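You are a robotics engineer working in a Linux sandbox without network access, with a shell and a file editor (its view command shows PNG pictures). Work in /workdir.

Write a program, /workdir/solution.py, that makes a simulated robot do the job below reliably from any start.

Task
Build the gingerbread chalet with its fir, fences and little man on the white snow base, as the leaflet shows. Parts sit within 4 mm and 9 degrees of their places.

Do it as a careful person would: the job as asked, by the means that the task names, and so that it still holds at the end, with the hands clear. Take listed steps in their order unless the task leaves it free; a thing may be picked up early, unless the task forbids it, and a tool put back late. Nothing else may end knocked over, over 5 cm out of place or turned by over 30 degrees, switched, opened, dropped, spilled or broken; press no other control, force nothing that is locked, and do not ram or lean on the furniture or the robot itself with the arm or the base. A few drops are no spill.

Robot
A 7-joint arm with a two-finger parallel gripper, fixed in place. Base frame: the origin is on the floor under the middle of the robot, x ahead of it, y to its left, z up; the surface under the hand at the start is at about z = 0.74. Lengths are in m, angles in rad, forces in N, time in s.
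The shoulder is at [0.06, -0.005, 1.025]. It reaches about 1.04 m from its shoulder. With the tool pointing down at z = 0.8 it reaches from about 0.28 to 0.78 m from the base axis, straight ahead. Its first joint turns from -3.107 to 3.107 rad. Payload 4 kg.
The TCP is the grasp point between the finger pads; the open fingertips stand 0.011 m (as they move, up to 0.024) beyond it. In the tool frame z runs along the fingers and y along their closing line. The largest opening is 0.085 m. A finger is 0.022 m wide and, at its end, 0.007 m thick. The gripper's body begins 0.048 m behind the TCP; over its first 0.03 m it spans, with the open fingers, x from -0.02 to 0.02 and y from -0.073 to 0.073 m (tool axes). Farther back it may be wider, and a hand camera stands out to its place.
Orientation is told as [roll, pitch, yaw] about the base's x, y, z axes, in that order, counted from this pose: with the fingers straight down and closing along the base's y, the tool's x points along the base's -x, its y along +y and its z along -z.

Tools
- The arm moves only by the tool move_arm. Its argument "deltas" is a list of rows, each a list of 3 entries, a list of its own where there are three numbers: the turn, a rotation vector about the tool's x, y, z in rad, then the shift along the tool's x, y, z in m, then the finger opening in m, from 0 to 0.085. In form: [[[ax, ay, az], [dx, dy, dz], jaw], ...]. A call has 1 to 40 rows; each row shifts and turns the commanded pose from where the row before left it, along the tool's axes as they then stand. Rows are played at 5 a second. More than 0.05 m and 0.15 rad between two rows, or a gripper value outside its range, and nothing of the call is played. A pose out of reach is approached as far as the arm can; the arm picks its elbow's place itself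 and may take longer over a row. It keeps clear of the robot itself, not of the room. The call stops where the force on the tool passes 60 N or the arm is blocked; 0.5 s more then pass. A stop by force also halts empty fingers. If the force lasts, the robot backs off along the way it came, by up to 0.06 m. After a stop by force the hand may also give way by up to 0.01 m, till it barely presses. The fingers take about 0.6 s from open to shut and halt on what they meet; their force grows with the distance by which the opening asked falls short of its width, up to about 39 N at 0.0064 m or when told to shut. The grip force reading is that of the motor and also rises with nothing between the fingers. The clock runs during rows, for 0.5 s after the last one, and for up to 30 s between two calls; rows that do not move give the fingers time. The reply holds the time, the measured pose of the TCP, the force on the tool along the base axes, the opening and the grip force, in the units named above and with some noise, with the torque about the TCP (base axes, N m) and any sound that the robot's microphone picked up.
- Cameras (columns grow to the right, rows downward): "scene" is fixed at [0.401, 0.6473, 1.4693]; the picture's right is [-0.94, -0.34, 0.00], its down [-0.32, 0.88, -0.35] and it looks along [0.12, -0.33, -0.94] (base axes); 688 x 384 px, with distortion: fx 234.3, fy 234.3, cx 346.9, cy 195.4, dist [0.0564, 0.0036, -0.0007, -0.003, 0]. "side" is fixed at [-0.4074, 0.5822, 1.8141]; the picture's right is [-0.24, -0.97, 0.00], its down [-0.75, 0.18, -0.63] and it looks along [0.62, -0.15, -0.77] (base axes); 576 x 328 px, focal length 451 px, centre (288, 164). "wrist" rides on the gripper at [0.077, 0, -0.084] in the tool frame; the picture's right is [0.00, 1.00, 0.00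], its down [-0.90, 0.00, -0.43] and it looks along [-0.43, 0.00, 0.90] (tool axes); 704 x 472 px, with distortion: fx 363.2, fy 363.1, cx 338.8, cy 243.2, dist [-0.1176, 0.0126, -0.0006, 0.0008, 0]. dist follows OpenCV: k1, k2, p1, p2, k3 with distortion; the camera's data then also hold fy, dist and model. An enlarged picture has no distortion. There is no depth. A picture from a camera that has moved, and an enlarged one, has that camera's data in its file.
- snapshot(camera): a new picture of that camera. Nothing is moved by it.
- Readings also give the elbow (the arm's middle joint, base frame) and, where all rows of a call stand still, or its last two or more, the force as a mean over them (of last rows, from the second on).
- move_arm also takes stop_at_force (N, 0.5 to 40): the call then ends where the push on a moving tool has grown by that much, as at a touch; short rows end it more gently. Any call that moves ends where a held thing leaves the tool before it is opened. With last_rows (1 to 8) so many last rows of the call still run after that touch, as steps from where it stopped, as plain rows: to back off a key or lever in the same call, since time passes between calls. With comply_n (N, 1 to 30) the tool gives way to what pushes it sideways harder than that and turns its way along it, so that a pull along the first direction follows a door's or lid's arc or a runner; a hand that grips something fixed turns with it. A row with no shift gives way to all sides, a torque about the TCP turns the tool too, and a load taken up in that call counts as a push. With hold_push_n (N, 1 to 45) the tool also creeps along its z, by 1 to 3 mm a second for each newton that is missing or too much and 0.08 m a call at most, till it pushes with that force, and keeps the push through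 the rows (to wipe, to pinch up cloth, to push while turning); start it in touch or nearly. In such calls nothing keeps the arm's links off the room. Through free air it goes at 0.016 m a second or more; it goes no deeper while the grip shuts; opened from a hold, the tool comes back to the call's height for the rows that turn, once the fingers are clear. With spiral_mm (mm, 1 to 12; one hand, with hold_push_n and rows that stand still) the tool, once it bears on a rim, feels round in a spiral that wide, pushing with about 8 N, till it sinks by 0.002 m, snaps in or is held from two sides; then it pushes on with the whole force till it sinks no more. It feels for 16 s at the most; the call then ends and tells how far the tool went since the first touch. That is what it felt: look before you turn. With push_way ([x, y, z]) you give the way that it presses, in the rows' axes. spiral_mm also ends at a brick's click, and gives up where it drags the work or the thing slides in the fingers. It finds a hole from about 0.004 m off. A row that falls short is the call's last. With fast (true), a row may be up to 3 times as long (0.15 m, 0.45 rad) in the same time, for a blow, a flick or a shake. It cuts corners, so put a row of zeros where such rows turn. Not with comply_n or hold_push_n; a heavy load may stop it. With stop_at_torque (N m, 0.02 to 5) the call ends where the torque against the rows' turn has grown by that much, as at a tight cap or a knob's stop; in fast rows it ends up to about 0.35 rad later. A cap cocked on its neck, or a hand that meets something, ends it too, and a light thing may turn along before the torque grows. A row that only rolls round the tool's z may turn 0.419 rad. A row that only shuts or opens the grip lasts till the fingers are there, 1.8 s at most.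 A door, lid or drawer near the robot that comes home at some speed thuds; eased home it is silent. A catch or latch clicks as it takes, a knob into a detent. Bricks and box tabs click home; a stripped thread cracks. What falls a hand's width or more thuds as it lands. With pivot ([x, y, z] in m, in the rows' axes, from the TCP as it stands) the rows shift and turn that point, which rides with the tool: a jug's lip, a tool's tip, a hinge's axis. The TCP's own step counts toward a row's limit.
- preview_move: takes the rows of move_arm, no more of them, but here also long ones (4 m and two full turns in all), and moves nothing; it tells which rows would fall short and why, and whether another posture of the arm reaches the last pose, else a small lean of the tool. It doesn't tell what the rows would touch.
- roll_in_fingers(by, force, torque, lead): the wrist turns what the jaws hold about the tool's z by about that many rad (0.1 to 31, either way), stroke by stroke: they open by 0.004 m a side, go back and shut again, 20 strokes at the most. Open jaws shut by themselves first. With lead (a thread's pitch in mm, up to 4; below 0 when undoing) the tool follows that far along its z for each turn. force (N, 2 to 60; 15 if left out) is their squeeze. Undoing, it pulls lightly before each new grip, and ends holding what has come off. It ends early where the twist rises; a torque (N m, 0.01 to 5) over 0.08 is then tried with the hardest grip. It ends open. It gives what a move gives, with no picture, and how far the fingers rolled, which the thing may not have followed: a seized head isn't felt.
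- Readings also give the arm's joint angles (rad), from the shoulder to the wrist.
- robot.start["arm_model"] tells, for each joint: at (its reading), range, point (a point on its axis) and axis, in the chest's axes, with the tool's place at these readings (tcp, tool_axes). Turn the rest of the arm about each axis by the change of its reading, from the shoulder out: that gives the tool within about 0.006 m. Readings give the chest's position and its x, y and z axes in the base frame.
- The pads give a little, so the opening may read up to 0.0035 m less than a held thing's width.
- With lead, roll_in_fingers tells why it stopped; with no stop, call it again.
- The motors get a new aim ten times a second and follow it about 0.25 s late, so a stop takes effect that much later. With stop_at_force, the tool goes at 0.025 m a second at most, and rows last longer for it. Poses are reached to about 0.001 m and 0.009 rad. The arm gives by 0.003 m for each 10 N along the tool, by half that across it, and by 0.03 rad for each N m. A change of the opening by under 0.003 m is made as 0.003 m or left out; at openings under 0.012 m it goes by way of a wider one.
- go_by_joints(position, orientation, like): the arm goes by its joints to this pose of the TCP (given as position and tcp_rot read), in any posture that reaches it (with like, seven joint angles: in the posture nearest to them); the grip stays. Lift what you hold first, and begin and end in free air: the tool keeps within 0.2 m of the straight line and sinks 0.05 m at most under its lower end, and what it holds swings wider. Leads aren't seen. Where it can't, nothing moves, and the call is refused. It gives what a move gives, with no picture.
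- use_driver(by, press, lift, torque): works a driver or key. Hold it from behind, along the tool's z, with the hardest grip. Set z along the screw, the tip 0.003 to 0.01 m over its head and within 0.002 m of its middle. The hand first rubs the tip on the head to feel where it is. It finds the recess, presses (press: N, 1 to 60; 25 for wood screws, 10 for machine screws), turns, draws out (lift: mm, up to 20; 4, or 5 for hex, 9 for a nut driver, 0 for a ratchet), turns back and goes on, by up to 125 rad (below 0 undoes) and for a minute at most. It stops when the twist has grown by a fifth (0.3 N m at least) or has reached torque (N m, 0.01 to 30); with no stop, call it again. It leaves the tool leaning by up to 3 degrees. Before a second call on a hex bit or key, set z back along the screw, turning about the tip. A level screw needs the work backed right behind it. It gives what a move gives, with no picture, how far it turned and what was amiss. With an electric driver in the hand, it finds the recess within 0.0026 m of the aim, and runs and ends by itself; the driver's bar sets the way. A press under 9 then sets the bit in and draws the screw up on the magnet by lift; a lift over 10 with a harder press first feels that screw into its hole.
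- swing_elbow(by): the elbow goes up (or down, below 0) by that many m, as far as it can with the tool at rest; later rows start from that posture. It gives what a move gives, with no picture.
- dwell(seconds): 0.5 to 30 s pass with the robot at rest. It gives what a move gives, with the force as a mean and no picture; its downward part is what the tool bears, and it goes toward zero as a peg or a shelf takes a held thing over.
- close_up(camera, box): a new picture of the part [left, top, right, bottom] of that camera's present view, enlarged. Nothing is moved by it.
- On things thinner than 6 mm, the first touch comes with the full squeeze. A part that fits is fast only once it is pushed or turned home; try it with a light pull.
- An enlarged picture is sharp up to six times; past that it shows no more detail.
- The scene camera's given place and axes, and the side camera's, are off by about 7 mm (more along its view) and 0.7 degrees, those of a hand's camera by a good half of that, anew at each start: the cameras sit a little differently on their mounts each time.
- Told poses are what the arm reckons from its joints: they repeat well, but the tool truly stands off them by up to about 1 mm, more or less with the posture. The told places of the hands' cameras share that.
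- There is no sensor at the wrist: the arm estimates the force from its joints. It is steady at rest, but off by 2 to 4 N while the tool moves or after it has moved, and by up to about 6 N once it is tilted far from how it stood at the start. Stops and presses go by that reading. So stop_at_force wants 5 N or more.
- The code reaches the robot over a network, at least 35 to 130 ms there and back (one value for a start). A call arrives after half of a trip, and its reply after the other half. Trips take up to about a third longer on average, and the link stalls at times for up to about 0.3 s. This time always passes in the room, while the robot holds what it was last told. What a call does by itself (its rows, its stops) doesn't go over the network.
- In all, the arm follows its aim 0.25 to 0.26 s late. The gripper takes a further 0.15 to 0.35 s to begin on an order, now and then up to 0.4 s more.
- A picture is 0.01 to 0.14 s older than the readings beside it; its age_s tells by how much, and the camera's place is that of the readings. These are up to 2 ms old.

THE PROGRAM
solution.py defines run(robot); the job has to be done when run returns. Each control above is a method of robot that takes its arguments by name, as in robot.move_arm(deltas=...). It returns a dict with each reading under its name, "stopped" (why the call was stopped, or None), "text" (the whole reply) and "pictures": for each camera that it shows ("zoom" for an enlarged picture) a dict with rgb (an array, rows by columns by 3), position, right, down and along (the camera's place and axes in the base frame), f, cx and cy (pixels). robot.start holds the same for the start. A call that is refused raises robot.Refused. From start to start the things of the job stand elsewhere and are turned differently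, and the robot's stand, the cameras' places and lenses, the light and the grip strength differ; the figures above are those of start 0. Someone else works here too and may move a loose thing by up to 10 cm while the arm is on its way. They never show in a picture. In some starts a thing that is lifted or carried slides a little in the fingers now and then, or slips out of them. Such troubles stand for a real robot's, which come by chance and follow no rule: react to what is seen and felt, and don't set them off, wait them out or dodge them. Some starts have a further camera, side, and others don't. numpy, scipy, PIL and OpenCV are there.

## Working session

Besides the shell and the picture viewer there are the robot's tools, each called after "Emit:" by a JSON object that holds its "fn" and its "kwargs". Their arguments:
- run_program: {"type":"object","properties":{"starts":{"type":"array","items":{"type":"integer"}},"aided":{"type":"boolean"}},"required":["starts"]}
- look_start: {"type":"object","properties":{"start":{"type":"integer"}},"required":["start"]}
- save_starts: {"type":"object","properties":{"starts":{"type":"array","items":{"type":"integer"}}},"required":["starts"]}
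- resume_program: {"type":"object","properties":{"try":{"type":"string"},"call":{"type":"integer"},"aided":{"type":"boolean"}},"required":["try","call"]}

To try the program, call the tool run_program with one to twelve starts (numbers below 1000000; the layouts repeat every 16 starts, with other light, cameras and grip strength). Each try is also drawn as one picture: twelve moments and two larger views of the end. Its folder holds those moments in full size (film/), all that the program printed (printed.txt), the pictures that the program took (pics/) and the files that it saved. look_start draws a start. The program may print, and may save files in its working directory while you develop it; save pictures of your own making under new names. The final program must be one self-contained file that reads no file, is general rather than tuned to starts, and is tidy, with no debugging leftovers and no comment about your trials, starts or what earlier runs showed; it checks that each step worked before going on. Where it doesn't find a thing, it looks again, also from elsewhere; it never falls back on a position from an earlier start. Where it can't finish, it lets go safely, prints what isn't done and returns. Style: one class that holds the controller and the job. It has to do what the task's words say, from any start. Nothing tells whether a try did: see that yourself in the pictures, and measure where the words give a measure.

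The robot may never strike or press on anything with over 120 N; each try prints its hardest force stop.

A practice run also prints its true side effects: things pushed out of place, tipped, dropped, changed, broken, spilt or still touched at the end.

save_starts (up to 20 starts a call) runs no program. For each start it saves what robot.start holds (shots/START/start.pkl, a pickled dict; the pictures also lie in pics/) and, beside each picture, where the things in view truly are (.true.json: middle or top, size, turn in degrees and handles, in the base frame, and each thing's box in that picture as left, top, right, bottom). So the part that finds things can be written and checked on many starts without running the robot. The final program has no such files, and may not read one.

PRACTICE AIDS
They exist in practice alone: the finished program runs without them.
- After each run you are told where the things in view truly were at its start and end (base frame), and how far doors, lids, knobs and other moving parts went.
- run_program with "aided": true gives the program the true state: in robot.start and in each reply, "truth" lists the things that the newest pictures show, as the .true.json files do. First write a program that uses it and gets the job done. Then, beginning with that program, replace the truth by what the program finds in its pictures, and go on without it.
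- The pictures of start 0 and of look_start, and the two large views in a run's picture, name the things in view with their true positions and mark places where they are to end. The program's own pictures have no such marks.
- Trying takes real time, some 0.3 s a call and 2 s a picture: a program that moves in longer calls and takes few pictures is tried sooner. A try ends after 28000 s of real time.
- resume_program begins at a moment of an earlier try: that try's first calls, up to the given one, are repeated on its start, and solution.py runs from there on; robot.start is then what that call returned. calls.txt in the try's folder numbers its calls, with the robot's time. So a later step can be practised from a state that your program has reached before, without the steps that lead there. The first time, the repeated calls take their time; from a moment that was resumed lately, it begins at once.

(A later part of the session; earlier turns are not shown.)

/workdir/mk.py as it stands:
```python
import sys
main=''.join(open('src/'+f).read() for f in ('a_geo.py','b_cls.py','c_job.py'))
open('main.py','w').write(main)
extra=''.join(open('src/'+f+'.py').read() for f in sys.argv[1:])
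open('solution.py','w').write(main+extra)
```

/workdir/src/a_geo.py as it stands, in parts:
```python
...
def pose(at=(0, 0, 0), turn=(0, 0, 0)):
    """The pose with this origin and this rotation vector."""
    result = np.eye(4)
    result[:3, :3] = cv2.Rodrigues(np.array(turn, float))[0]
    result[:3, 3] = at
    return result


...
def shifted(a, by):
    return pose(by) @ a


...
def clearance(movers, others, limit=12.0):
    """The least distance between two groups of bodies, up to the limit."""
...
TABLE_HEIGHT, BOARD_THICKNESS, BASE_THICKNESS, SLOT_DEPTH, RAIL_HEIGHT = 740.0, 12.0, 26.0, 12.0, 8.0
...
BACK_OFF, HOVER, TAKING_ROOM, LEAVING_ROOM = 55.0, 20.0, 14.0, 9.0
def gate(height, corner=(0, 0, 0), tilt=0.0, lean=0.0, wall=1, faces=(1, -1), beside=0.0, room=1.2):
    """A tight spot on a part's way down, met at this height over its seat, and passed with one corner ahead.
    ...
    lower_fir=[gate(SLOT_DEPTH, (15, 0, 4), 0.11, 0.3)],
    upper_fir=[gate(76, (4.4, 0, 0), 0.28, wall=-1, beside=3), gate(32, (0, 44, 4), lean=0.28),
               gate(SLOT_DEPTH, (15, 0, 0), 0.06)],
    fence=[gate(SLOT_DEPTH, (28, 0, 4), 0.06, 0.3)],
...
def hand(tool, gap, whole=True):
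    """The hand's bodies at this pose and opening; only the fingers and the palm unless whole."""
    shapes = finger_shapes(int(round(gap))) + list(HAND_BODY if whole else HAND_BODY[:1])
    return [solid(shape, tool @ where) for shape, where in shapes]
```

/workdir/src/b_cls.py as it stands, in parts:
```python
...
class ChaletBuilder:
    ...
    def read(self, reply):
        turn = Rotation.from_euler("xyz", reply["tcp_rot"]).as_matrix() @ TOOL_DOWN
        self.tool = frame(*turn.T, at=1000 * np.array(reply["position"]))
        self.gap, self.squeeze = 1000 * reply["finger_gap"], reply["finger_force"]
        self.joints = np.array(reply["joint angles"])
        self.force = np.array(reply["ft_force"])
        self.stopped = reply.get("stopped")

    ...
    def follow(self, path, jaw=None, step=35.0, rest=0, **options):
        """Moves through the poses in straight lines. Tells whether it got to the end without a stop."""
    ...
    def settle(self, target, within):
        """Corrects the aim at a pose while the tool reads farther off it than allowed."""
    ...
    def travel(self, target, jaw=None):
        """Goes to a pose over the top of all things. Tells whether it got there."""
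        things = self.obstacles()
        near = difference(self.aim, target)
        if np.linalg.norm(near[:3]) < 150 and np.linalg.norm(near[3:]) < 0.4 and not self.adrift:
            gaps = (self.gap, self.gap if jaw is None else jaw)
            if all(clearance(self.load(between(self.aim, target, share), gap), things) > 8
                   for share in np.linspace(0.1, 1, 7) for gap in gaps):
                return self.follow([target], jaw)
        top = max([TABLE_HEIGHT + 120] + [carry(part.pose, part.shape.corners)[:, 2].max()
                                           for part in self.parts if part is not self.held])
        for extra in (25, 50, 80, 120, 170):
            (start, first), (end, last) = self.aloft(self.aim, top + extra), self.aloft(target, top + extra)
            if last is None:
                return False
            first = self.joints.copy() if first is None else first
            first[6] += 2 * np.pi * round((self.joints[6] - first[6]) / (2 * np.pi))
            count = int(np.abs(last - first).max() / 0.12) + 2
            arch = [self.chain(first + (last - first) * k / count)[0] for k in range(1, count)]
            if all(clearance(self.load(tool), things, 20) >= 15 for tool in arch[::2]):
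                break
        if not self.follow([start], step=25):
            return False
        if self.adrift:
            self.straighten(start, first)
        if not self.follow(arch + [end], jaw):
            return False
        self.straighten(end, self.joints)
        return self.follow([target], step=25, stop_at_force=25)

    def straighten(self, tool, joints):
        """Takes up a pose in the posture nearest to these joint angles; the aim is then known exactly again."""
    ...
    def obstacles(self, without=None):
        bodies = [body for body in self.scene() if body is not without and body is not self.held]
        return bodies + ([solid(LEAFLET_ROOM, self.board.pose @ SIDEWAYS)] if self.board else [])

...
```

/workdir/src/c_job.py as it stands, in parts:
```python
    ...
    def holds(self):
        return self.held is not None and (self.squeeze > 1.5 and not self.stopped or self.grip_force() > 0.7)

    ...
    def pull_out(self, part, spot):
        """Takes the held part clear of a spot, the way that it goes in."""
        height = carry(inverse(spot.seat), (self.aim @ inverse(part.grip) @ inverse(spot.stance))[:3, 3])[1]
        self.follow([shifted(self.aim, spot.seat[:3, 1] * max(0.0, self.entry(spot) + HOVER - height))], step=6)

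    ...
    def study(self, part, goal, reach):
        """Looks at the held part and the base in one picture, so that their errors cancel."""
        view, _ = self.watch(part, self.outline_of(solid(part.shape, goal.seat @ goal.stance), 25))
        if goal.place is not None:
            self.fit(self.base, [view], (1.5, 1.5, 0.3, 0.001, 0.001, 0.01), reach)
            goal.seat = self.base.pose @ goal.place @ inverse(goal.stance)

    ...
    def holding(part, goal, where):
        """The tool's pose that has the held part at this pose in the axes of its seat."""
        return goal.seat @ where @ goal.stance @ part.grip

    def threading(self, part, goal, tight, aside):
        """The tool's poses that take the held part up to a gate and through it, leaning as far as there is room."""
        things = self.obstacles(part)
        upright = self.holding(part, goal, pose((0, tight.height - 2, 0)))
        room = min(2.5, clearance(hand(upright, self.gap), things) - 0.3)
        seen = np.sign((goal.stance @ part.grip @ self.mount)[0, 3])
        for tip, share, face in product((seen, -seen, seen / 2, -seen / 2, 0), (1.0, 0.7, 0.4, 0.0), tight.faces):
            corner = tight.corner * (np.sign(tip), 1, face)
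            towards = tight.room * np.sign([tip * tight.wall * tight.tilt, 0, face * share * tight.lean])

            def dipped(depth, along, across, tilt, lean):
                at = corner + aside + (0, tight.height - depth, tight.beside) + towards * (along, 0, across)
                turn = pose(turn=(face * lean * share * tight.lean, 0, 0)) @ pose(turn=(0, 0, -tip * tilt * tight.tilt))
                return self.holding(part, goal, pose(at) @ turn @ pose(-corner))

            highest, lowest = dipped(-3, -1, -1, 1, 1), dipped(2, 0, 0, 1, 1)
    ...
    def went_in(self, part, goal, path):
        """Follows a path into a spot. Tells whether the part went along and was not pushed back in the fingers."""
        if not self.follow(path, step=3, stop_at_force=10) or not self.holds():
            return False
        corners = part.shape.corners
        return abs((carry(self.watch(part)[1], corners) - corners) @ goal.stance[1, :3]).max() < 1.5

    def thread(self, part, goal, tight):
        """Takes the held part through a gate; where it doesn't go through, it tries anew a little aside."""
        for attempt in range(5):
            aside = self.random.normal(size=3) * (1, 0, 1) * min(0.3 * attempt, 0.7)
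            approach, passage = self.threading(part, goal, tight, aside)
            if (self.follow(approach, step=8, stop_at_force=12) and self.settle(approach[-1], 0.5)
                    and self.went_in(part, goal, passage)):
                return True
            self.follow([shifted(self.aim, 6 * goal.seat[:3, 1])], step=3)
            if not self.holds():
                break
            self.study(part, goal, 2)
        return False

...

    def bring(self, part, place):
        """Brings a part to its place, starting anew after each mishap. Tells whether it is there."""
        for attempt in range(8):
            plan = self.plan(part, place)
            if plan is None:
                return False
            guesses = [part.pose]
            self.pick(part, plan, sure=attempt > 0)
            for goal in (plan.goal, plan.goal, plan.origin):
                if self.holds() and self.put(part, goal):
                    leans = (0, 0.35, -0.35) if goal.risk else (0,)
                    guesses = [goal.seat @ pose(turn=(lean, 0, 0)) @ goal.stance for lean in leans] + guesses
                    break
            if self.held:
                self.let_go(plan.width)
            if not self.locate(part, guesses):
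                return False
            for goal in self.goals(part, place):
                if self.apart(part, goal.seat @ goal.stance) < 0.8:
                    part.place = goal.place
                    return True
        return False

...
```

```bash
cd /workdir; python3 - <<'E'
p='src/a_geo.py'; s=open(p).read()
s=s.replace('''    upper_fir=[gate(76, (4.4, 0, 0), 0.28, wall=-1, beside=3), gate(32, (0, 44, 4), lean=0.28),
               gate(SLOT_DEPTH, (15, 0, 0), 0.06)],''','''    upper_fir=[gate(76, (4.4, 0, 0), 0.4, wall=-1, beside=3, room=1.8), gate(70, beside=3),
               gate(32, (0, 44, 4), lean=0.28), gate(SLOT_DEPTH, (15, 0, 0), 0.06)],''')
open(p,'w').write(s)

p='src/b_cls.py'; s=open(p).read()
s=s.replace('''        if not self.follow(arch + [end], jaw):
            return False
        self.straighten(end, self.joints)
        return self.follow([target], step=25, stop_at_force=25)
''','''        if not self.follow(arch + [end], jaw) and self.stopped:
            return False
        self.straighten(end, last if self.adrift else self.joints)
        return not self.adrift and self.follow([target], step=25, stop_at_force=25)
''')
open(p,'w').write(s)

p='src/c_job.py'; s=open(p).read()
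s=s.replace('''        for tip, share, face in product((seen, -seen, seen / 2, -seen / 2, 0), (1.0, 0.7, 0.4, 0.0), tight.faces):
''','''        shares = (1.0, 0.7, 0.4, 0.0)
        for tip, share, face in product(np.outer(shares, (seen, -seen)).ravel(), shares, tight.faces):
''')
old=s[s.index('    def thread(self'):s.index('    def bring(self')]
new='''    def release_height(self, part, goal):
        """How close to its seat the hand can take the held part, as it now sits in the fingers; None if not close."""
        things = self.obstacles(part)
        for height in goal.drop + np.array([0.5, 2.0, 3.5, 5.0]):
            if clearance(hand(self.holding(part, goal, pose((0, height, 0))), self.gap), things) > 0.8:
                return height if part.support > 0.3 else None
        return None

    def thread(self, part, goal, tight):
        """Takes the held part through a gate; where it doesn't go through, it tries anew a little aside."""
        for attempt in range(5):
            if goal.place is not None and self.release_height(part, goal) is None:
                break
            aside = self.random.normal(size=3) * (1, 0, 1) * min(0.3 * attempt, 0.7)
            approach, passage = self.threading(part, goal, tight, aside)
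            if (self.follow(approach, step=8, stop_at_force=12) and self.settle(approach[-1], 0.5)
                    and self.went_in(part, goal, passage)):
                return True
            self.follow([shifted(self.aim, 6 * goal.seat[:3, 1])], step=3)
            if not self.holds():
                break
            self.study(part, goal, 2)
        return False

    def put(self, part, goal):
        """Takes the held part to a spot and down into its seat. Tells whether it is there, still held."""
        entry = self.entry(goal)
        if not self.travel(self.holding(part, goal, pose((0, entry + HOVER, 0)))) or not self.holds():
            return False
        self.study(part, goal, 6)
        self.follow([self.holding(part, goal, pose((0, entry + goal.drop + 5, 0)))], step=8)
        self.study(part, goal, 2)
        if all(self.thread(part, goal, tight) for tight in goal.gates):
            height = self.release_height(part, goal) or goal.drop + 5
            if self.went_in(part, goal, [self.holding(part, goal, pose((0, height, 0)))]) or goal.place is None:
                return self.holds()
        self.pull_out(part, goal)
        return False

'''
s=s.replace(old,new)
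open(p,'w').write(s)
E
python3 mk.py dev; cat tplan.py; grep -h "watch" -B1 runs/029_start*/log.txt | grep -E "\* 0\.[0-3]" | cut -c1-90 | head -40
```

```text
from main import *
import pickle,sys,time
from layouts import layout
def setup(s):
    st=pickle.load(open(f'shots/{s}/start.pkl','rb')); c=ChaletBuilder(Record(start=st)); b,a=layout(s)
    c.board=solid(BOARD,pose((b[0],b[1],752),(0,0,b[2])),'board'); c.base=solid(BASE,pose((a[0],a[1],778),(0,0,a[2])),'snow'); c.lay_out(); return c
def desc(kind,p):
    g=p.grip; c=np.argmax(abs(g[:3,1]))
    if c==1: return f"rW{np.degrees(np.arctan2(g[0,2],-g[2,2])):.0f}{'u' if g[2,0]>0 else 'l'}{p.cost:.1f}"
    return f"{kind[:2]}{'E' if c==0 else ''}{'LCR'[int(np.sign(round(g[0,3]/60)))+1] if kind=='roof' else ''}{np.degrees(np.arccos(-g[1,2]))*(1 if g[1,0]<=1e-6 else -1):.0f}"
if __name__=='__main__':
  for s in map(int,sys.argv[1:]):
    c=setup(s); out=[]; t=time.time()
    for kind,_,_,places in STEPS:
        parts=[p for p in c.parts if p.kind==kind]
        for part,place in zip(parts,c.best_order(parts,places)):
            o=''
            for _ in range(3):
                p=c.plan(part,place)
                if not p: o+=kind.upper()+'!!'; break
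                o+=desc(kind,p); part.pose=p.goal.seat@p.goal.stance
                if p.goal.place is not None: break
                o+=str(np.round(carry(inverse(c.board.pose),part.pose[:3,3])).astype(int))+'>'
            out.append(o); part.pose=c.base.pose@place; part.place=place
    print(s,' '.join(out),round(time.time()-t))
  433 fit73 L[40] door* 0.00/0 [0.00 0.00 0.00][0 0 0]
  444 fit82 L[43] door* 0.36/14 [-0.00 0.00 0.00][0 0 -0]
  389 fit77 L[41] door* 0.00/0 [0.00 0.00 0.00][0 0 0]
  414 fit77 L[46] door* 0.00/0 [0.00 0.00 0.00][0 0 0]
  453 fit69 L[39] door* 0.00/0 [0.00 0.00 0.00][0 0 0]
  889 fit169 L[87] upper_fir* 0.20/40 [1.05 -0.38 0.00][-0 -0 9]
  894 fit171 L[88] upper_fir* 0.10/36 [-0.65 0.14 0.00][-0 -0 -6]
  907 fit173 L[89] upper_fir* 0.21/58 [-0.42 0.22 -0.00][0 0 -4]
  909 fit176 L[90] upper_fir* 0.39/51 [-0.32 0.05 -0.00][0 0 -3]
  919 fit180 L[91] upper_fir* 0.20/50 [1.28 -1.18 -0.00][0 0 10]
  930 fit182 L[92] upper_fir* 0.14/39 [-0.28 0.02 0.00][-0 -0 -3]
  938 fit184 L[93] upper_fir* 0.10/40 [1.07 -0.40 0.00][-0 -0 9]
  958 fit186 L[94] upper_fir* 0.04/76 [0.15 -0.03 -0.00][0 0 1]
  959 fit188 L[95] upper_fir* 0.03/76 [-0.05 0.02 -0.00][0 0 -0]
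  966 fit190 L[96] upper_fir* 0.00/77 [-0.00 0.00 0.00][-0 -0 0]
  968 fit192 L[97] upper_fir* 0.00/77 [0.00 -0.00 -0.00][0 0 0]
  374 fit69 L[39] door* 0.00/0 [0.00 0.00 0.00][0 0 0]
  394 fit70 L[39] door* 0.00/0 [0.00 0.00 0.00][0 0 0]
  661 fit114 L[62] roof* 0.35/86 [-0.25 -0.01 -0.00][0 -0 -6]
```

```bash
cd /workdir; grep -E "/0\.[0-3]( |$|/)" n4.txt | cut -c1-220; ls shots | tr '\n' ' '
```

```text
8 door 69:0.0/1/1.0 72:0.0/1/1.0 75:0.0/1/0.0/t2 78:0.0/1/0.0
3 upper_fir 146:0.2/6/0.5 150:0.0/6/0.7 153:3.9!/68/0.7 155:1.1/86/0.8 159:3.0!/107/0.6 162:0.1/106/0.6 165:2.7!/117/0.8 167:6.0!/103/0.3 170:0.1/99/0.3 172:0.0/98/0.3 175:0.2/103/0.4 178:0.4/97/0.4 181:0.2/101/0.4 183:0
0 1 10 11 12 13 14 15 2 3 4 5 6 7 8 9 
```

```bash
cd /workdir; export OMP_NUM_THREADS=1; cat t22.py; python3 t22.py 028_start8:69:4
```

```text
# t22.py run:firstfit:count ... sequential replay with overlays
from t13 import *
ims=[]
for a in sys.argv[1:]:
    run,n0,cnt=a.split(':'); keep=None
    s=[s for _,s in seqs(run) if s[0][0]==int(n0)][0][:int(cnt)]
    for n,kind,true in s:
        c,b,views,d=load(run,n); v=views[0]; c.tool=v.tool; c.look=lambda p=None: v
        b.play=main.FIRST_PLAY if keep is None else main.PLAY
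        if keep is None: b.support=0.8; b.trim=b.trim*0
        else: b.grip,b.support,b.trim=keep
        t=b.trim.copy(); _,mo=c.watch(b); keep=(b.grip,b.support,b.trim); b.trim=t
        im=overlay(c,b,v,1.5); p=project(v,carry(b.pose,b.shape.corners))*1.5; lo=np.maximum(p.min(0)-40,0).astype(int); hi=(p.max(0)+40).astype(int)
        im=im[lo[1]:hi[1],lo[0]:hi[0]]; k=min(520/im.shape[0],400/im.shape[1]); im=cv2.resize(im,None,fx=k,fy=k,interpolation=cv2.INTER_AREA); im=np.pad(im,((0,540-len(im)),(0,3),(0,0)))
        cv2.putText(im,f'{run[-2:]}:{n} {b.support:.1f}',(1,535),0,.4,(0,255,255),1); ims.append(im)
rows=[[]]
for im in ims:
    if sum(i.shape[1] for i in rows[-1])+im.shape[1]>1600: rows.append([])
    rows[-1].append(im)
rows=[np.hstack(r) for r in rows]; w=max(r.shape[1] for r in rows)
cv2.imwrite('v/a.jpg',np.vstack([np.pad(r,((0,0),(0,w-r.shape[1]),(0,0))) for r in rows]))
```

View /workdir/v/a.jpg

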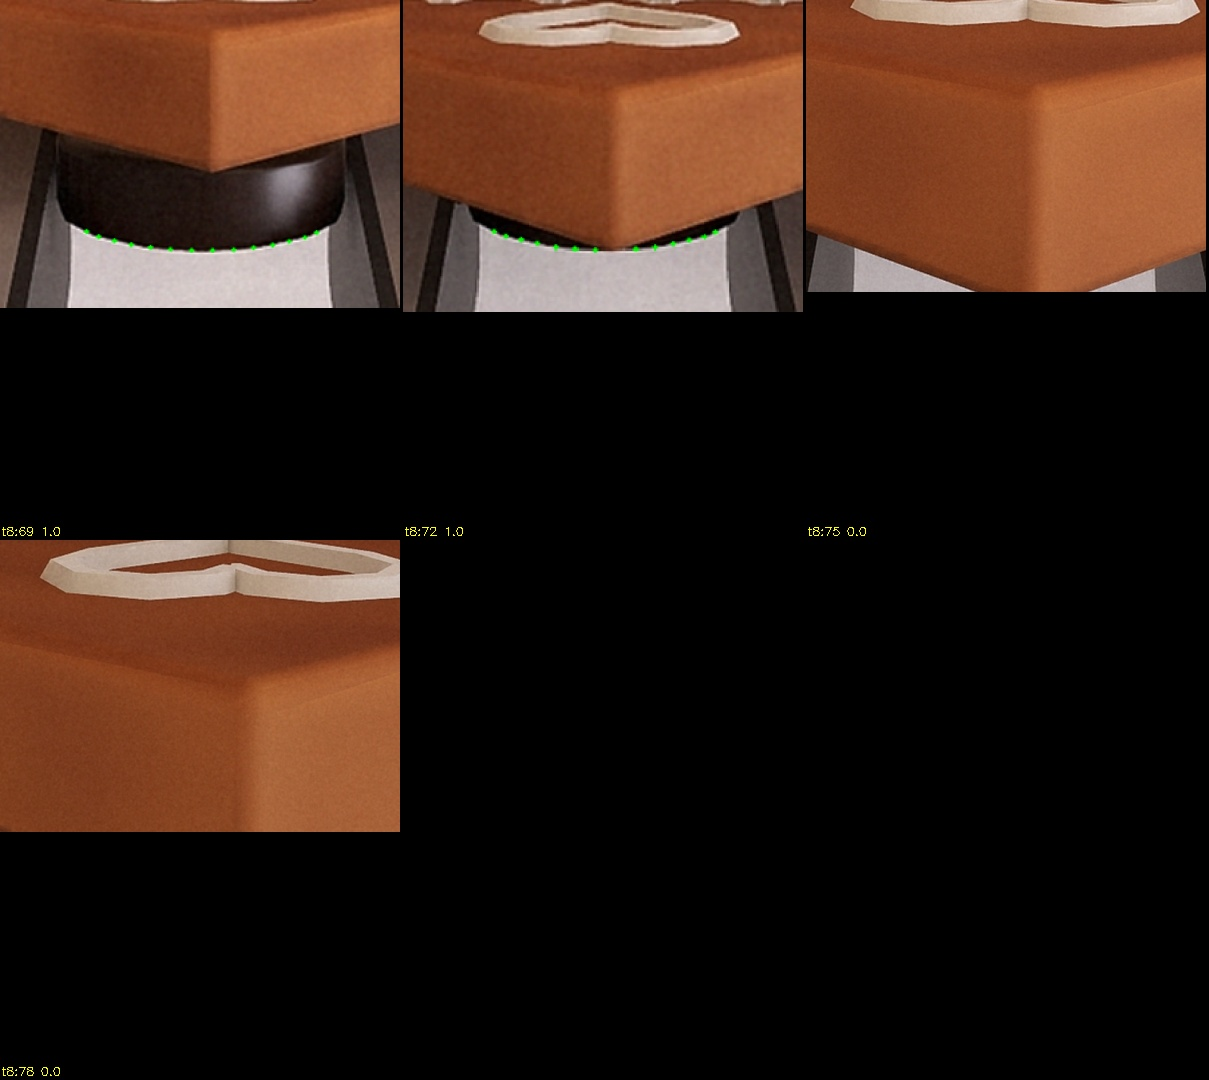

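```bash
cd /workdir; python3 - <<'E'
p='src/c_job.py'; s=open(p).read()
s=s.replace('''                return height if part.support > 0.3 else None
''','''                return height
''')
s=s.replace('''            if not self.holds():
                break
            self.study(part, goal, 2)
        return False
''','''            if not self.holds():
                break
            self.study(part, goal, 2)
            if part.support < 0.3:
                break
        return False
''')
open(p,'w').write(s)
E
python3 mk.py dev; python3 -c "import solution"
```

```text
(no output)
```

Emit:
{"fn": "run_program", "kwargs": {"starts": [16,17,18,19,20,21,22,23]}}

```text
start 16: the program ran to its end; ended at 1271 s after 951 calls; force stops 0; side effects: none; picture: runs/030_start16/film.png
truly, at the start (base frame, m): snow base middle [0.442, 0.343, 0.765], turned -45.0 degrees; gingerbread gable middle [0.322, 0.506, 0.805], turned -45.0 degrees; gingerbread wall middle [0.244, 0.428, 0.781], turned -45.0 degrees; gingerbread roof middle [0.223, 0.576, 0.791], turned -45.0 degrees; white chocolate fence middle [0.619, 0.095, 0.772], turned -45.0 degrees; gingerbread gable middle [0.361, 0.544, 0.805], turned -45.0 degrees; gingerbread wall middle [0.283, 0.467, 0.781], turned -45.0 degrees; gingerbread roof middle [0.265, 0.619, 0.791], turned -45.0 degrees; white chocolate fence middle [0.658, 0.134, 0.772], turned -45.0 degrees; candy stick middle [0.173, 0.527, 0.766], turned -116.0 degrees; chocolate door middle [0.697, 0.173, 0.779], turned -45.0 degrees; fir half with a split top middle [0.594, 0.233, 0.79], turned -45.0 degrees; fir half with a split foot middle [0.633, 0.272, 0.799], turned -45.0 degrees; gingerbread man middle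 [0.534, 0.173, 0.787], turned -45.0 degrees; chalet board middle [0.435, 0.336, 0.752], turned -45.0 degrees; chalet leaflet middle [0.624, 0.587, 0.873], turned -51.0 degrees
truly, at the end (base frame, m): snow base middle [0.442, 0.343, 0.765], turned -45.0 degrees; gingerbread gable middle [0.47, 0.414, 0.819], turned 135.0 degrees; gingerbread wall middle [0.47, 0.358, 0.795], turned -135.0 degrees; gingerbread roof middle [0.465, 0.364, 0.847], turned 45.0 degrees; white chocolate fence middle [0.337, 0.349, 0.786], turned -45.0 degrees; gingerbread gable middle [0.413, 0.357, 0.819], turned 135.0 degrees; gingerbread wall middle [0.414, 0.414, 0.795], turned -135.0 degrees; gingerbread roof middle [0.42, 0.408, 0.847], turned -135.0 degrees; white chocolate fence middle [0.405, 0.281, 0.786], turned -45.0 degrees; candy stick middle [0.442, 0.386, 0.88], turned -131.0 degrees; chocolate door middle [0.404, 0.348, 0.793], turned -44.0 degrees; fir half with a split top middle [0.522, 0.312, 0.804], turned -45.0 degrees; fir half with a split foot middle [0.522, 0.312, 0.813], turned 45.0 degrees; gingerbread man middle [0.462, 0.252, 0.801], turned -45.0 degrees; chalet board middle [0.435, 0.336, 0.752], turned -45.0 degrees; chalet leaflet middle [0.624, 0.587, 0.873], turned -51.0 degrees

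start 17: the program ran to its end; ended at 1072 s after 674 calls; force stops 0; side effects: none; picture: runs/030_start17/film.png
truly, at the start (base frame, m): snow base middle [0.582, 0.332, 0.765], turned -44.0 degrees; gingerbread gable middle [0.46, 0.494, 0.805], turned -44.0 degrees; gingerbread wall middle [0.383, 0.415, 0.781], turned -44.0 degrees; gingerbread roof middle [0.361, 0.563, 0.791], turned -44.0 degrees; white chocolate fence middle [0.761, 0.086, 0.772], turned -44.0 degrees; gingerbread gable middle [0.499, 0.533, 0.805], turned -44.0 degrees; gingerbread wall middle [0.422, 0.454, 0.781], turned -44.0 degrees; gingerbread roof middle [0.403, 0.606, 0.791], turned -44.0 degrees; white chocolate fence middle [0.8, 0.126, 0.772], turned -44.0 degrees; candy stick middle [0.312, 0.513, 0.766], turned -115.0 degrees; chocolate door middle [0.838, 0.165, 0.779], turned -44.0 degrees; fir half with a split top middle [0.735, 0.224, 0.79], turned -44.0 degrees; fir half with a split foot middle [0.774, 0.263, 0.799], turned -44.0 degrees; gingerbread man middle [0.676, 0.163, 0.787], turned -44.0 degrees
truly, at the end (base frame, m): snow base middle [0.582, 0.332, 0.765], turned -44.0 degrees; gingerbread gable middle [0.61, 0.403, 0.819], turned 136.0 degrees; gingerbread wall middle [0.611, 0.348, 0.795], turned -134.0 degrees; gingerbread roof middle [0.559, 0.396, 0.847], turned -134.0 degrees; white chocolate fence middle [0.477, 0.337, 0.786], turned -44.0 degrees; gingerbread gable middle [0.554, 0.346, 0.819], turned 136.0 degrees; gingerbread wall middle [0.553, 0.403, 0.795], turned -134.0 degrees; gingerbread roof middle [0.605, 0.354, 0.847], turned 46.0 degrees; white chocolate fence middle [0.546, 0.27, 0.786], turned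 -44.0 degrees; candy stick middle [0.582, 0.375, 0.88], turned 136.0 degrees; chocolate door middle [0.544, 0.336, 0.793], turned -44.0 degrees; fir half with a split top middle [0.662, 0.302, 0.804], turned 136.0 degrees; fir half with a split foot middle [0.663, 0.303, 0.813], turned 46.0 degrees; gingerbread man middle [0.603, 0.242, 0.801], turned -44.0 degrees; chalet board middle [0.575, 0.325, 0.752], turned -44.0 degrees; chalet leaflet middle [0.803, 0.539, 0.873], turned -49.0 degrees

start 18: the program ran to its end; ended at 1108 s after 695 calls; force stops 0; side effects: none; picture: runs/030_start18/film.png
truly, at the start (base frame, m): snow base middle [0.484, -0.096, 0.765], turned 171.0 degrees; gingerbread gable middle [0.535, 0.08, 0.805], turned -90.0 degrees; gingerbread wall middle [0.425, 0.08, 0.781], turned -90.0 degrees; gingerbread roof middle [0.515, 0.2, 0.791], turned -90.0 degrees; white chocolate fence middle [0.455, -0.42, 0.772], turned -90.0 degrees; gingerbread gable middle [0.59, 0.08, 0.805], turned -90.0 degrees; gingerbread wall middle [0.48, 0.08, 0.781], turned -90.0 degrees; gingerbread roof middle [0.575, 0.2, 0.791], turned -90.0 degrees; white chocolate fence middle [0.51, -0.42, 0.772], turned -90.0 degrees; candy stick middle [0.445, 0.2, 0.766], turned -102.0 degrees; chocolate door middle [0.565, -0.42, 0.779], turned -90.0 degrees; fir half with a split top middle [0.535, -0.305, 0.79], turned -90.0 degrees; fir half with a split foot middle [0.59, -0.305, 0.799], turned -90.0 degrees; gingerbread man middle [0.45, -0.305, 0.787], turned -90.0 degrees
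truly, at the end (base frame, m): snow base middle [0.484, -0.096, 0.765], turned 171.0 degrees; gingerbread gable middle [0.502, -0.17, 0.819], turned 171.0 degrees; gingerbread wall middle [0.469, -0.124, 0.795], turned 81.0 degrees; gingerbread roof middle [0.539, -0.136, 0.847], turned 81.0 degrees; white chocolate fence middle [0.572, -0.039, 0.786], turned 171.0 degrees; gingerbread gable middle [0.515, -0.091, 0.819], turned 171.0 degrees; gingerbread wall middle [0.549, -0.137, 0.795], turned 81.0 degrees; gingerbread roof middle [0.478, -0.126, 0.847], turned -99.0 degrees; white chocolate fence middle [0.478, -0.025, 0.786], turned 171.0 degrees; candy stick middle [0.509, -0.13, 0.88], turned -9.0 degrees; chocolate door middle [0.518, -0.078, 0.793], turned 171.0 degrees; fir half with a split top middle [0.401, -0.118, 0.804], turned -9.0 degrees; fir half with a split foot middle [0.401, -0.118, 0.813], turned -99.0 degrees; gingerbread man middle [0.415, -0.034, 0.801], turned 170.0 degrees; chalet board middle [0.495, -0.12, 0.752], turned -90.0 degrees; chalet leaflet middle [0.797, -0.04, 0.873], turned -92.0 degrees

start 19: the program ran to its end; ended at 1084 s after 657 calls; force stops 0; side effects: none; picture: runs/030_start19/film.png
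truly, at the start (base frame, m): snow base middle [0.537, 0.368, 0.765], turned -129.0 degrees; gingerbread gable middle [0.407, 0.563, 0.805], turned -46.0 degrees; gingerbread wall middle [0.328, 0.486, 0.781], turned -46.0 degrees; gingerbread roof middle [0.31, 0.635, 0.791], turned -46.0 degrees; white chocolate fence middle [0.697, 0.147, 0.772], turned -46.0 degrees; gingerbread gable middle [0.447, 0.601, 0.805], turned -46.0 degrees; gingerbread wall middle [0.368, 0.524, 0.781], turned -46.0 degrees; gingerbread roof middle [0.353, 0.677, 0.791], turned -46.0 degrees; white chocolate fence middle [0.736, 0.185, 0.772], turned -46.0 degrees; candy stick middle [0.259, 0.586, 0.766], turned -116.0 degrees; chocolate door middle [0.776, 0.223, 0.779], turned -46.0 degrees; fir half with a split top middle [0.675, 0.285, 0.79], turned -46.0 degrees; fir half with a split foot middle [0.714, 0.323, 0.799], turned -46.0 degrees; gingerbread man middle [0.613, 0.226, 0.787], turned -46.0 degrees
truly, at the end (base frame, m): snow base middle [0.537, 0.368, 0.765], turned -129.0 degrees; gingerbread gable middle [0.611, 0.348, 0.819], turned -128.0 degrees; gingerbread wall middle [0.554, 0.341, 0.795], turned 141.0 degrees; gingerbread roof middle [0.599, 0.397, 0.847], turned 142.0 degrees; white chocolate fence middle [0.531, 0.472, 0.786], turned -129.0 degrees; gingerbread gable middle [0.548, 0.398, 0.819], turned 52.0 degrees; gingerbread wall middle [0.604, 0.404, 0.795], turned 142.0 degrees; gingerbread roof middle [0.559, 0.348, 0.847], turned -38.0 degrees; white chocolate fence middle [0.471, 0.398, 0.786], turned -129.0 degrees; candy stick middle [0.579, 0.373, 0.88], turned -128.0 degrees; chocolate door middle [0.537, 0.406, 0.793], turned -129.0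 degrees; fir half with a split top middle [0.516, 0.284, 0.804], turned 52.0 degrees; fir half with a split foot middle [0.516, 0.285, 0.813], turned -38.0 degrees; gingerbread man middle [0.449, 0.338, 0.801], turned -129.0 degrees; chalet board middle [0.517, 0.391, 0.752], turned -46.0 degrees; chalet leaflet middle [0.714, 0.64, 0.873], turned -55.0 degrees

start 20: the program ran to its end; ended at 1093 s after 713 calls; force stops 0; side effects: none; picture: runs/030_start20/film.png
truly, at the start (base frame, m): snow base middle [0.444, 0.34, 0.765], turned 37.0 degrees; gingerbread gable middle [0.299, 0.527, 0.805], turned -45.0 degrees; gingerbread wall middle [0.222, 0.449, 0.781], turned -45.0 degrees; gingerbread roof middle [0.199, 0.597, 0.791], turned -45.0 degrees; white chocolate fence middle [0.599, 0.119, 0.772], turned -45.0 degrees; gingerbread gable middle [0.337, 0.567, 0.805], turned -45.0 degrees; gingerbread wall middle [0.26, 0.488, 0.781], turned -45.0 degrees; gingerbread roof middle [0.241, 0.64, 0.791], turned -45.0 degrees; white chocolate fence middle [0.637, 0.159, 0.772], turned -45.0 degrees; candy stick middle [0.15, 0.548, 0.766], turned -127.0 degrees; chocolate door middle [0.676, 0.198, 0.779], turned -45.0 degrees; fir half with a split top middle [0.573, 0.257, 0.79], turned -45.0 degrees; fir half with a split foot middle [0.612, 0.296, 0.799], turned -45.0 degrees; gingerbread man middle [0.513, 0.197, 0.787], turned -45.0 degrees; chalet board middle [0.413, 0.359, 0.752], turned -45.0 degrees; chalet leaflet middle [0.627, 0.58, 0.873], turned -55.0 degrees
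truly, at the end (base frame, m): snow base middle [0.444, 0.34, 0.765], turned 37.0 degrees; gingerbread gable middle [0.378, 0.379, 0.819], turned -143.0 degrees; gingerbread wall middle [0.434, 0.371, 0.795], turned -53.0 degrees; gingerbread roof middle [0.427, 0.366, 0.847], turned 127.0 degrees; white chocolate fence middle [0.424, 0.237, 0.786], turned 37.0 degrees; gingerbread gable middle [0.427, 0.314, 0.819], turned -143.0 degrees; gingerbread wall middle [0.37, 0.322, 0.795], turned -53.0 degrees; gingerbread roof middle [0.377, 0.328, 0.847], turned -53.0 degrees; white chocolate fence middle [0.501, 0.296, 0.786], turned 37.0 degrees; candy stick middle [0.402, 0.346, 0.88], turned -143.0 degrees; chocolate door middle [0.434, 0.303, 0.793], turned 37.0 degrees; fir half with a split top middle [0.486, 0.415, 0.804], turned 37.0 degrees; fir half with a split foot middle [0.486, 0.415, 0.813], turned 127.0 degrees; gingerbread man middle [0.537, 0.347, 0.801], turned 37.0 degrees; chalet board middle [0.413, 0.359, 0.752], turned -45.0 degrees; chalet leaflet middle [0.627, 0.58, 0.873], turned -55.0 degrees

start 21: the program ran to its end; ended at 975 s after 620 calls; force stops 0; side effects: none; picture: runs/030_start21/film.png
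truly, at the start (base frame, m): snow base middle [0.501, 0.054, 0.765], turned -8.0 degrees; gingerbread gable middle [0.531, 0.219, 0.805], turned -90.0 degrees; gingerbread wall middle [0.421, 0.219, 0.781], turned -90.0 degrees; gingerbread roof middle [0.511, 0.339, 0.791], turned -90.0 degrees; white chocolate fence middle [0.451, -0.281, 0.772], turned -90.0 degrees; gingerbread gable middle [0.586, 0.219, 0.805], turned -90.0 degrees; gingerbread wall middle [0.476, 0.219, 0.781], turned -90.0 degrees; gingerbread roof middle [0.571, 0.339, 0.791], turned -90.0 degrees; white chocolate fence middle [0.506, -0.281, 0.772], turned -90.0 degrees; candy stick middle [0.441, 0.339, 0.766], turned -152.0 degrees; chocolate door middle [0.561, -0.281, 0.779], turned -90.0 degrees; fir half with a split top middle [0.531, -0.166, 0.79], turned -90.0 degrees; fir half with a split foot middle [0.586, -0.166, 0.799], turned -90.0 degrees; gingerbread man middle [0.446, -0.166, 0.787], turned -90.0 degrees; chalet board middle [0.491, 0.019, 0.752], turned -90.0 degrees; chalet leaflet middle [0.755, 0.111, 0.873], turned -89.0 degrees
truly, at the end (base frame, m): snow base middle [0.501, 0.054, 0.765], turned -8.0 degrees; gingerbread gable middle [0.481, 0.127, 0.819], turned 172.0 degrees; gingerbread wall middle [0.515, 0.082, 0.795], turned -98.0 degrees; gingerbread roof middle [0.506, 0.084, 0.847], turned 82.0 degrees; white chocolate fence middle [0.413, -0.005, 0.786], turned -8.0 degrees; gingerbread gable middle [0.47, 0.048, 0.819], turned 172.0 degrees; gingerbread wall middle [0.435, 0.094, 0.795], turned -98.0 degrees; gingerbread roof middle [0.444, 0.093, 0.847], turned -98.0 degrees; white chocolate fence middle [0.508, -0.018, 0.786], turned -8.0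 degrees; candy stick middle [0.475, 0.088, 0.88], turned 172.0 degrees; chocolate door middle [0.468, 0.035, 0.793], turned -8.0 degrees; fir half with a split top middle [0.583, 0.078, 0.804], turned -8.0 degrees; fir half with a split foot middle [0.583, 0.078, 0.813], turned 82.0 degrees; gingerbread man middle [0.571, -0.006, 0.801], turned -9.0 degrees; chalet leaflet middle [0.755, 0.111, 0.873], turned -89.0 degrees; chalet board middle [0.491, 0.019, 0.752], turned -90.0 degrees

start 22: the program ran to its end; ended at 883 s after 592 calls; force stops 0; side effects: none; picture: runs/030_start22/film.png
truly, at the start (base frame, m): snow base middle [0.407, 0.449, 0.765], turned -45.0 degrees; gingerbread gable middle [0.287, 0.612, 0.805], turned -45.0 degrees; gingerbread wall middle [0.209, 0.534, 0.781], turned -45.0 degrees; gingerbread roof middle [0.188, 0.682, 0.791], turned -45.0 degrees; white chocolate fence middle [0.583, 0.201, 0.772], turned -45.0 degrees; gingerbread gable middle [0.325, 0.65, 0.805], turned -45.0 degrees; gingerbread wall middle [0.248, 0.573, 0.781], turned -45.0 degrees; gingerbread roof middle [0.23, 0.725, 0.791], turned -45.0 degrees; white chocolate fence middle [0.622, 0.24, 0.772], turned -45.0 degrees; candy stick middle [0.138, 0.633, 0.766], turned -116.0 degrees; chocolate door middle [0.661, 0.279, 0.779], turned -45.0 degrees; fir half with a split top middle [0.559, 0.339, 0.79], turned -45.0 degrees; fir half with a split foot middle [0.598, 0.378, 0.799], turned -45.0 degrees; gingerbread man middle [0.499, 0.279, 0.787], turned -45.0 degrees
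truly, at the end (base frame, m): snow base middle [0.407, 0.449, 0.765], turned -45.0 degrees; gingerbread gable middle [0.379, 0.463, 0.819], turned -45.0 degrees; gingerbread wall middle [0.435, 0.464, 0.795], turned -135.0 degrees; gingerbread roof middle [0.43, 0.47, 0.847], turned 45.0 degrees; white chocolate fence middle [0.302, 0.455, 0.786], turned -45.0 degrees; gingerbread gable middle [0.436, 0.52, 0.819], turned -45.0 degrees; gingerbread wall middle [0.378, 0.52, 0.795], turned -135.0 degrees; gingerbread roof middle [0.385, 0.514, 0.847], turned -135.0 degrees; white chocolate fence middle [0.37, 0.388, 0.786], turned -45.0 degrees; candy stick middle [0.407, 0.491, 0.88], turned 135.0 degrees; chocolate door middle [0.369, 0.454, 0.793], turned -45.0 degrees; fir half with a split top middle [0.486, 0.418, 0.804], turned -45.0 degrees; fir half with a split foot middle [0.486, 0.418, 0.813], turned 45.0 degrees; gingerbread man middle [0.426, 0.358, 0.801], turned -45.0 degrees; chalet board middle [0.4, 0.442, 0.752], turned -45.0 degrees; chalet leaflet middle [0.659, 0.613, 0.873], turned -49.0 degrees

start 23: the program ran to its end; ended at 887 s after 597 calls; force stops 0; side effects: none; picture: runs/030_start23/film.png
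truly, at the start (base frame, m): snow base middle [0.499, -0.216, 0.765], turned -87.0 degrees; gingerbread gable middle [0.521, -0.015, 0.805], turned -87.0 degrees; gingerbread wall middle [0.411, -0.019, 0.781], turned -87.0 degrees; gingerbread roof middle [0.495, 0.104, 0.791], turned -87.0 degrees; white chocolate fence middle [0.463, -0.518, 0.772], turned -87.0 degrees; gingerbread gable middle [0.576, -0.012, 0.805], turned -87.0 degrees; gingerbread wall middle [0.466, -0.017, 0.781], turned -87.0 degrees; gingerbread roof middle [0.555, 0.107, 0.791], turned -87.0 degrees; white chocolate fence middle [0.518, -0.515, 0.772], turned -87.0 degrees; candy stick middle [0.425, 0.101, 0.766], turned -158.0 degrees; chocolate door middle [0.573, -0.513, 0.779], turned -87.0 degrees; fir half with a split top middle [0.538, -0.399, 0.79], turned -87.0 degrees; fir half with a split foot middle [0.593, -0.397, 0.799], turned -87.0 degrees; gingerbread man middle [0.453, -0.403, 0.787], turned -87.0 degrees; chalet board middle [0.49, -0.216, 0.752], turned -87.0 degrees
truly, at the end (base frame, m): snow base middle [0.499, -0.216, 0.765], turned -87.0 degrees; gingerbread gable middle [0.568, -0.182, 0.819], turned -88.0 degrees; gingerbread wall middle [0.53, -0.224, 0.795], turned 3.0 degrees; gingerbread roof middle [0.528, -0.153, 0.847], turned -178.0 degrees; white chocolate fence middle [0.426, -0.14, 0.786], turned -87.0 degrees; gingerbread gable middle [0.488, -0.186, 0.819], turned -88.0 degrees; gingerbread wall middle [0.527, -0.144, 0.795], turned 3.0 degrees; gingerbread roof middle [0.53, -0.215, 0.847], turned 2.0 degrees; white chocolate fence middle [0.431, -0.236, 0.786], turned -87.0 degrees; candy stick middle [0.528, -0.184, 0.88], turned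 -88.0 degrees; chocolate door middle [0.475, -0.187, 0.793], turned -87.0 degrees; fir half with a split top middle [0.538, -0.292, 0.804], turned -88.0 degrees; fir half with a split foot middle [0.538, -0.292, 0.813], turned 3.0 degrees; gingerbread man middle [0.452, -0.296, 0.801], turned -87.0 degrees; chalet board middle [0.489, -0.216, 0.752], turned -87.0 degrees; chalet leaflet middle [0.782, -0.268, 0.873], turned -87.0 degrees
```

```bash
cd /workdir; cp solution.py sol_030.py; ls runs/030_start16 | grep -vE "^[FL][0-9]" ; for s in 16 17 18 19 20 21 22 23; do f=runs/030_start$s/log.txt; echo "== $s printed: $(head -c 200 runs/030_start$s/printed.txt | tr '\n' ' ') picks $(grep -c 'PICK c' $f) $(tail -1 $f)"; grep -nE "False|TEXT|Trace" $f | grep -v "PICK c\|PUT c" | cut -c1-150 | head -14; done
```

```text
calls.txt
film
film.png
log.txt
pics
printed.txt
solution.py
== 16 printed:  picks 17  1271 END real 1411
257:  576 TEXT stopped in row 1: the held thing left the tool; the commanded pose is now the measured one | None []
258:  576  mv c382 False [277.3 458.9 819.1] err  F [0.9 0.6 -0.5] gap 78.5 1.6 {}
259:  579 TEXT stopped in row 1: the held thing left the tool; the commanded pose is now the measured one | None []
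260:  579  mv c384 False [277.5 458.8 818.6] err  F [1.1 0.7 -0.2] gap 79.6 0.1 {}
307:  660  went_in False [0.37 5.00 0.06][-14 3 2]
308:  662 PUT -> False
322:  666  went_in False [0.04 4.80 -0.45][-12 2 2]
323:  667 PUT -> False
359:  709  went_in False [0.20 5.15 -0.62][-17 -2 1]
360:  710 PUT -> False
375:  714  went_in False [0.41 4.88 0.52][-13 -1 -3]
376:  716 PUT -> False
412:  760  went_in False [-0.03 4.93 -0.54][-19 -2 -3]
413:  761 PUT -> False
== 17 printed:  picks 15  1072 END real 1173
345:  780  mv c505 False [670.2 271.8 970.4] err [24.7 -21.9 -5.0][-57 104 -1011] F [3.6 -0.7 0.2] gap 7.9 4.9 {}
== 18 printed:  picks 14  1108 END real 1184
107:  285  went_in False [0.53 10.55 -0.08][2 -4 16]
118:  292  went_in False [0.85 11.15 0.25][2 2 11]
283:  646 TEXT stopped in row 1: the held thing left the tool; the commanded pose is now the measured one | None []
284:  646  mv c404 False [562.5 197.9 815.8] err  F [-2.5 3.2 3.5] gap 77.5 1.1 {}
285:  658 TEXT stopped in row 1: the held thing left the tool; the commanded pose is now the measured one | None []
286:  658  mv c414 False [562.2 198.0 814.9] err  F [-3.7 2.6 3.3] gap 77.2 1.5 {}
287:  661 TEXT stopped in row 1: the held thing left the tool; the commanded pose is now the measured one | None []
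288:  661  mv c417 False [561.7 197.9 814.7] err  F [-3.5 3.1 2.4] gap 77.2 1.0 {}
== 19 printed:  picks 15  1084 END real 1132
227:  511 PICK -> False
418:  929  went_in False [-0.28 11.04 -1.87][84 -1 -2]
== 20 printed:  picks 15  1093 END real 1177
234:  529 PICK -> False
== 21 printed:  picks 15   975 END real 1026
== 22 printed:  picks 14   883 END real 943
93:  203  went_in False [1.25 81.48 -0.03][-4 -1 36]
== 23 printed:  picks 15   887 END real 925
198:  378  mv c254 False [496.0 77.7 921.8] err [1.2 -27.4 -0.6][-4 30 366] F [0.2 1.2 1.2] gap 22.0 0.1 {}
462:  828 PICK -> False
```

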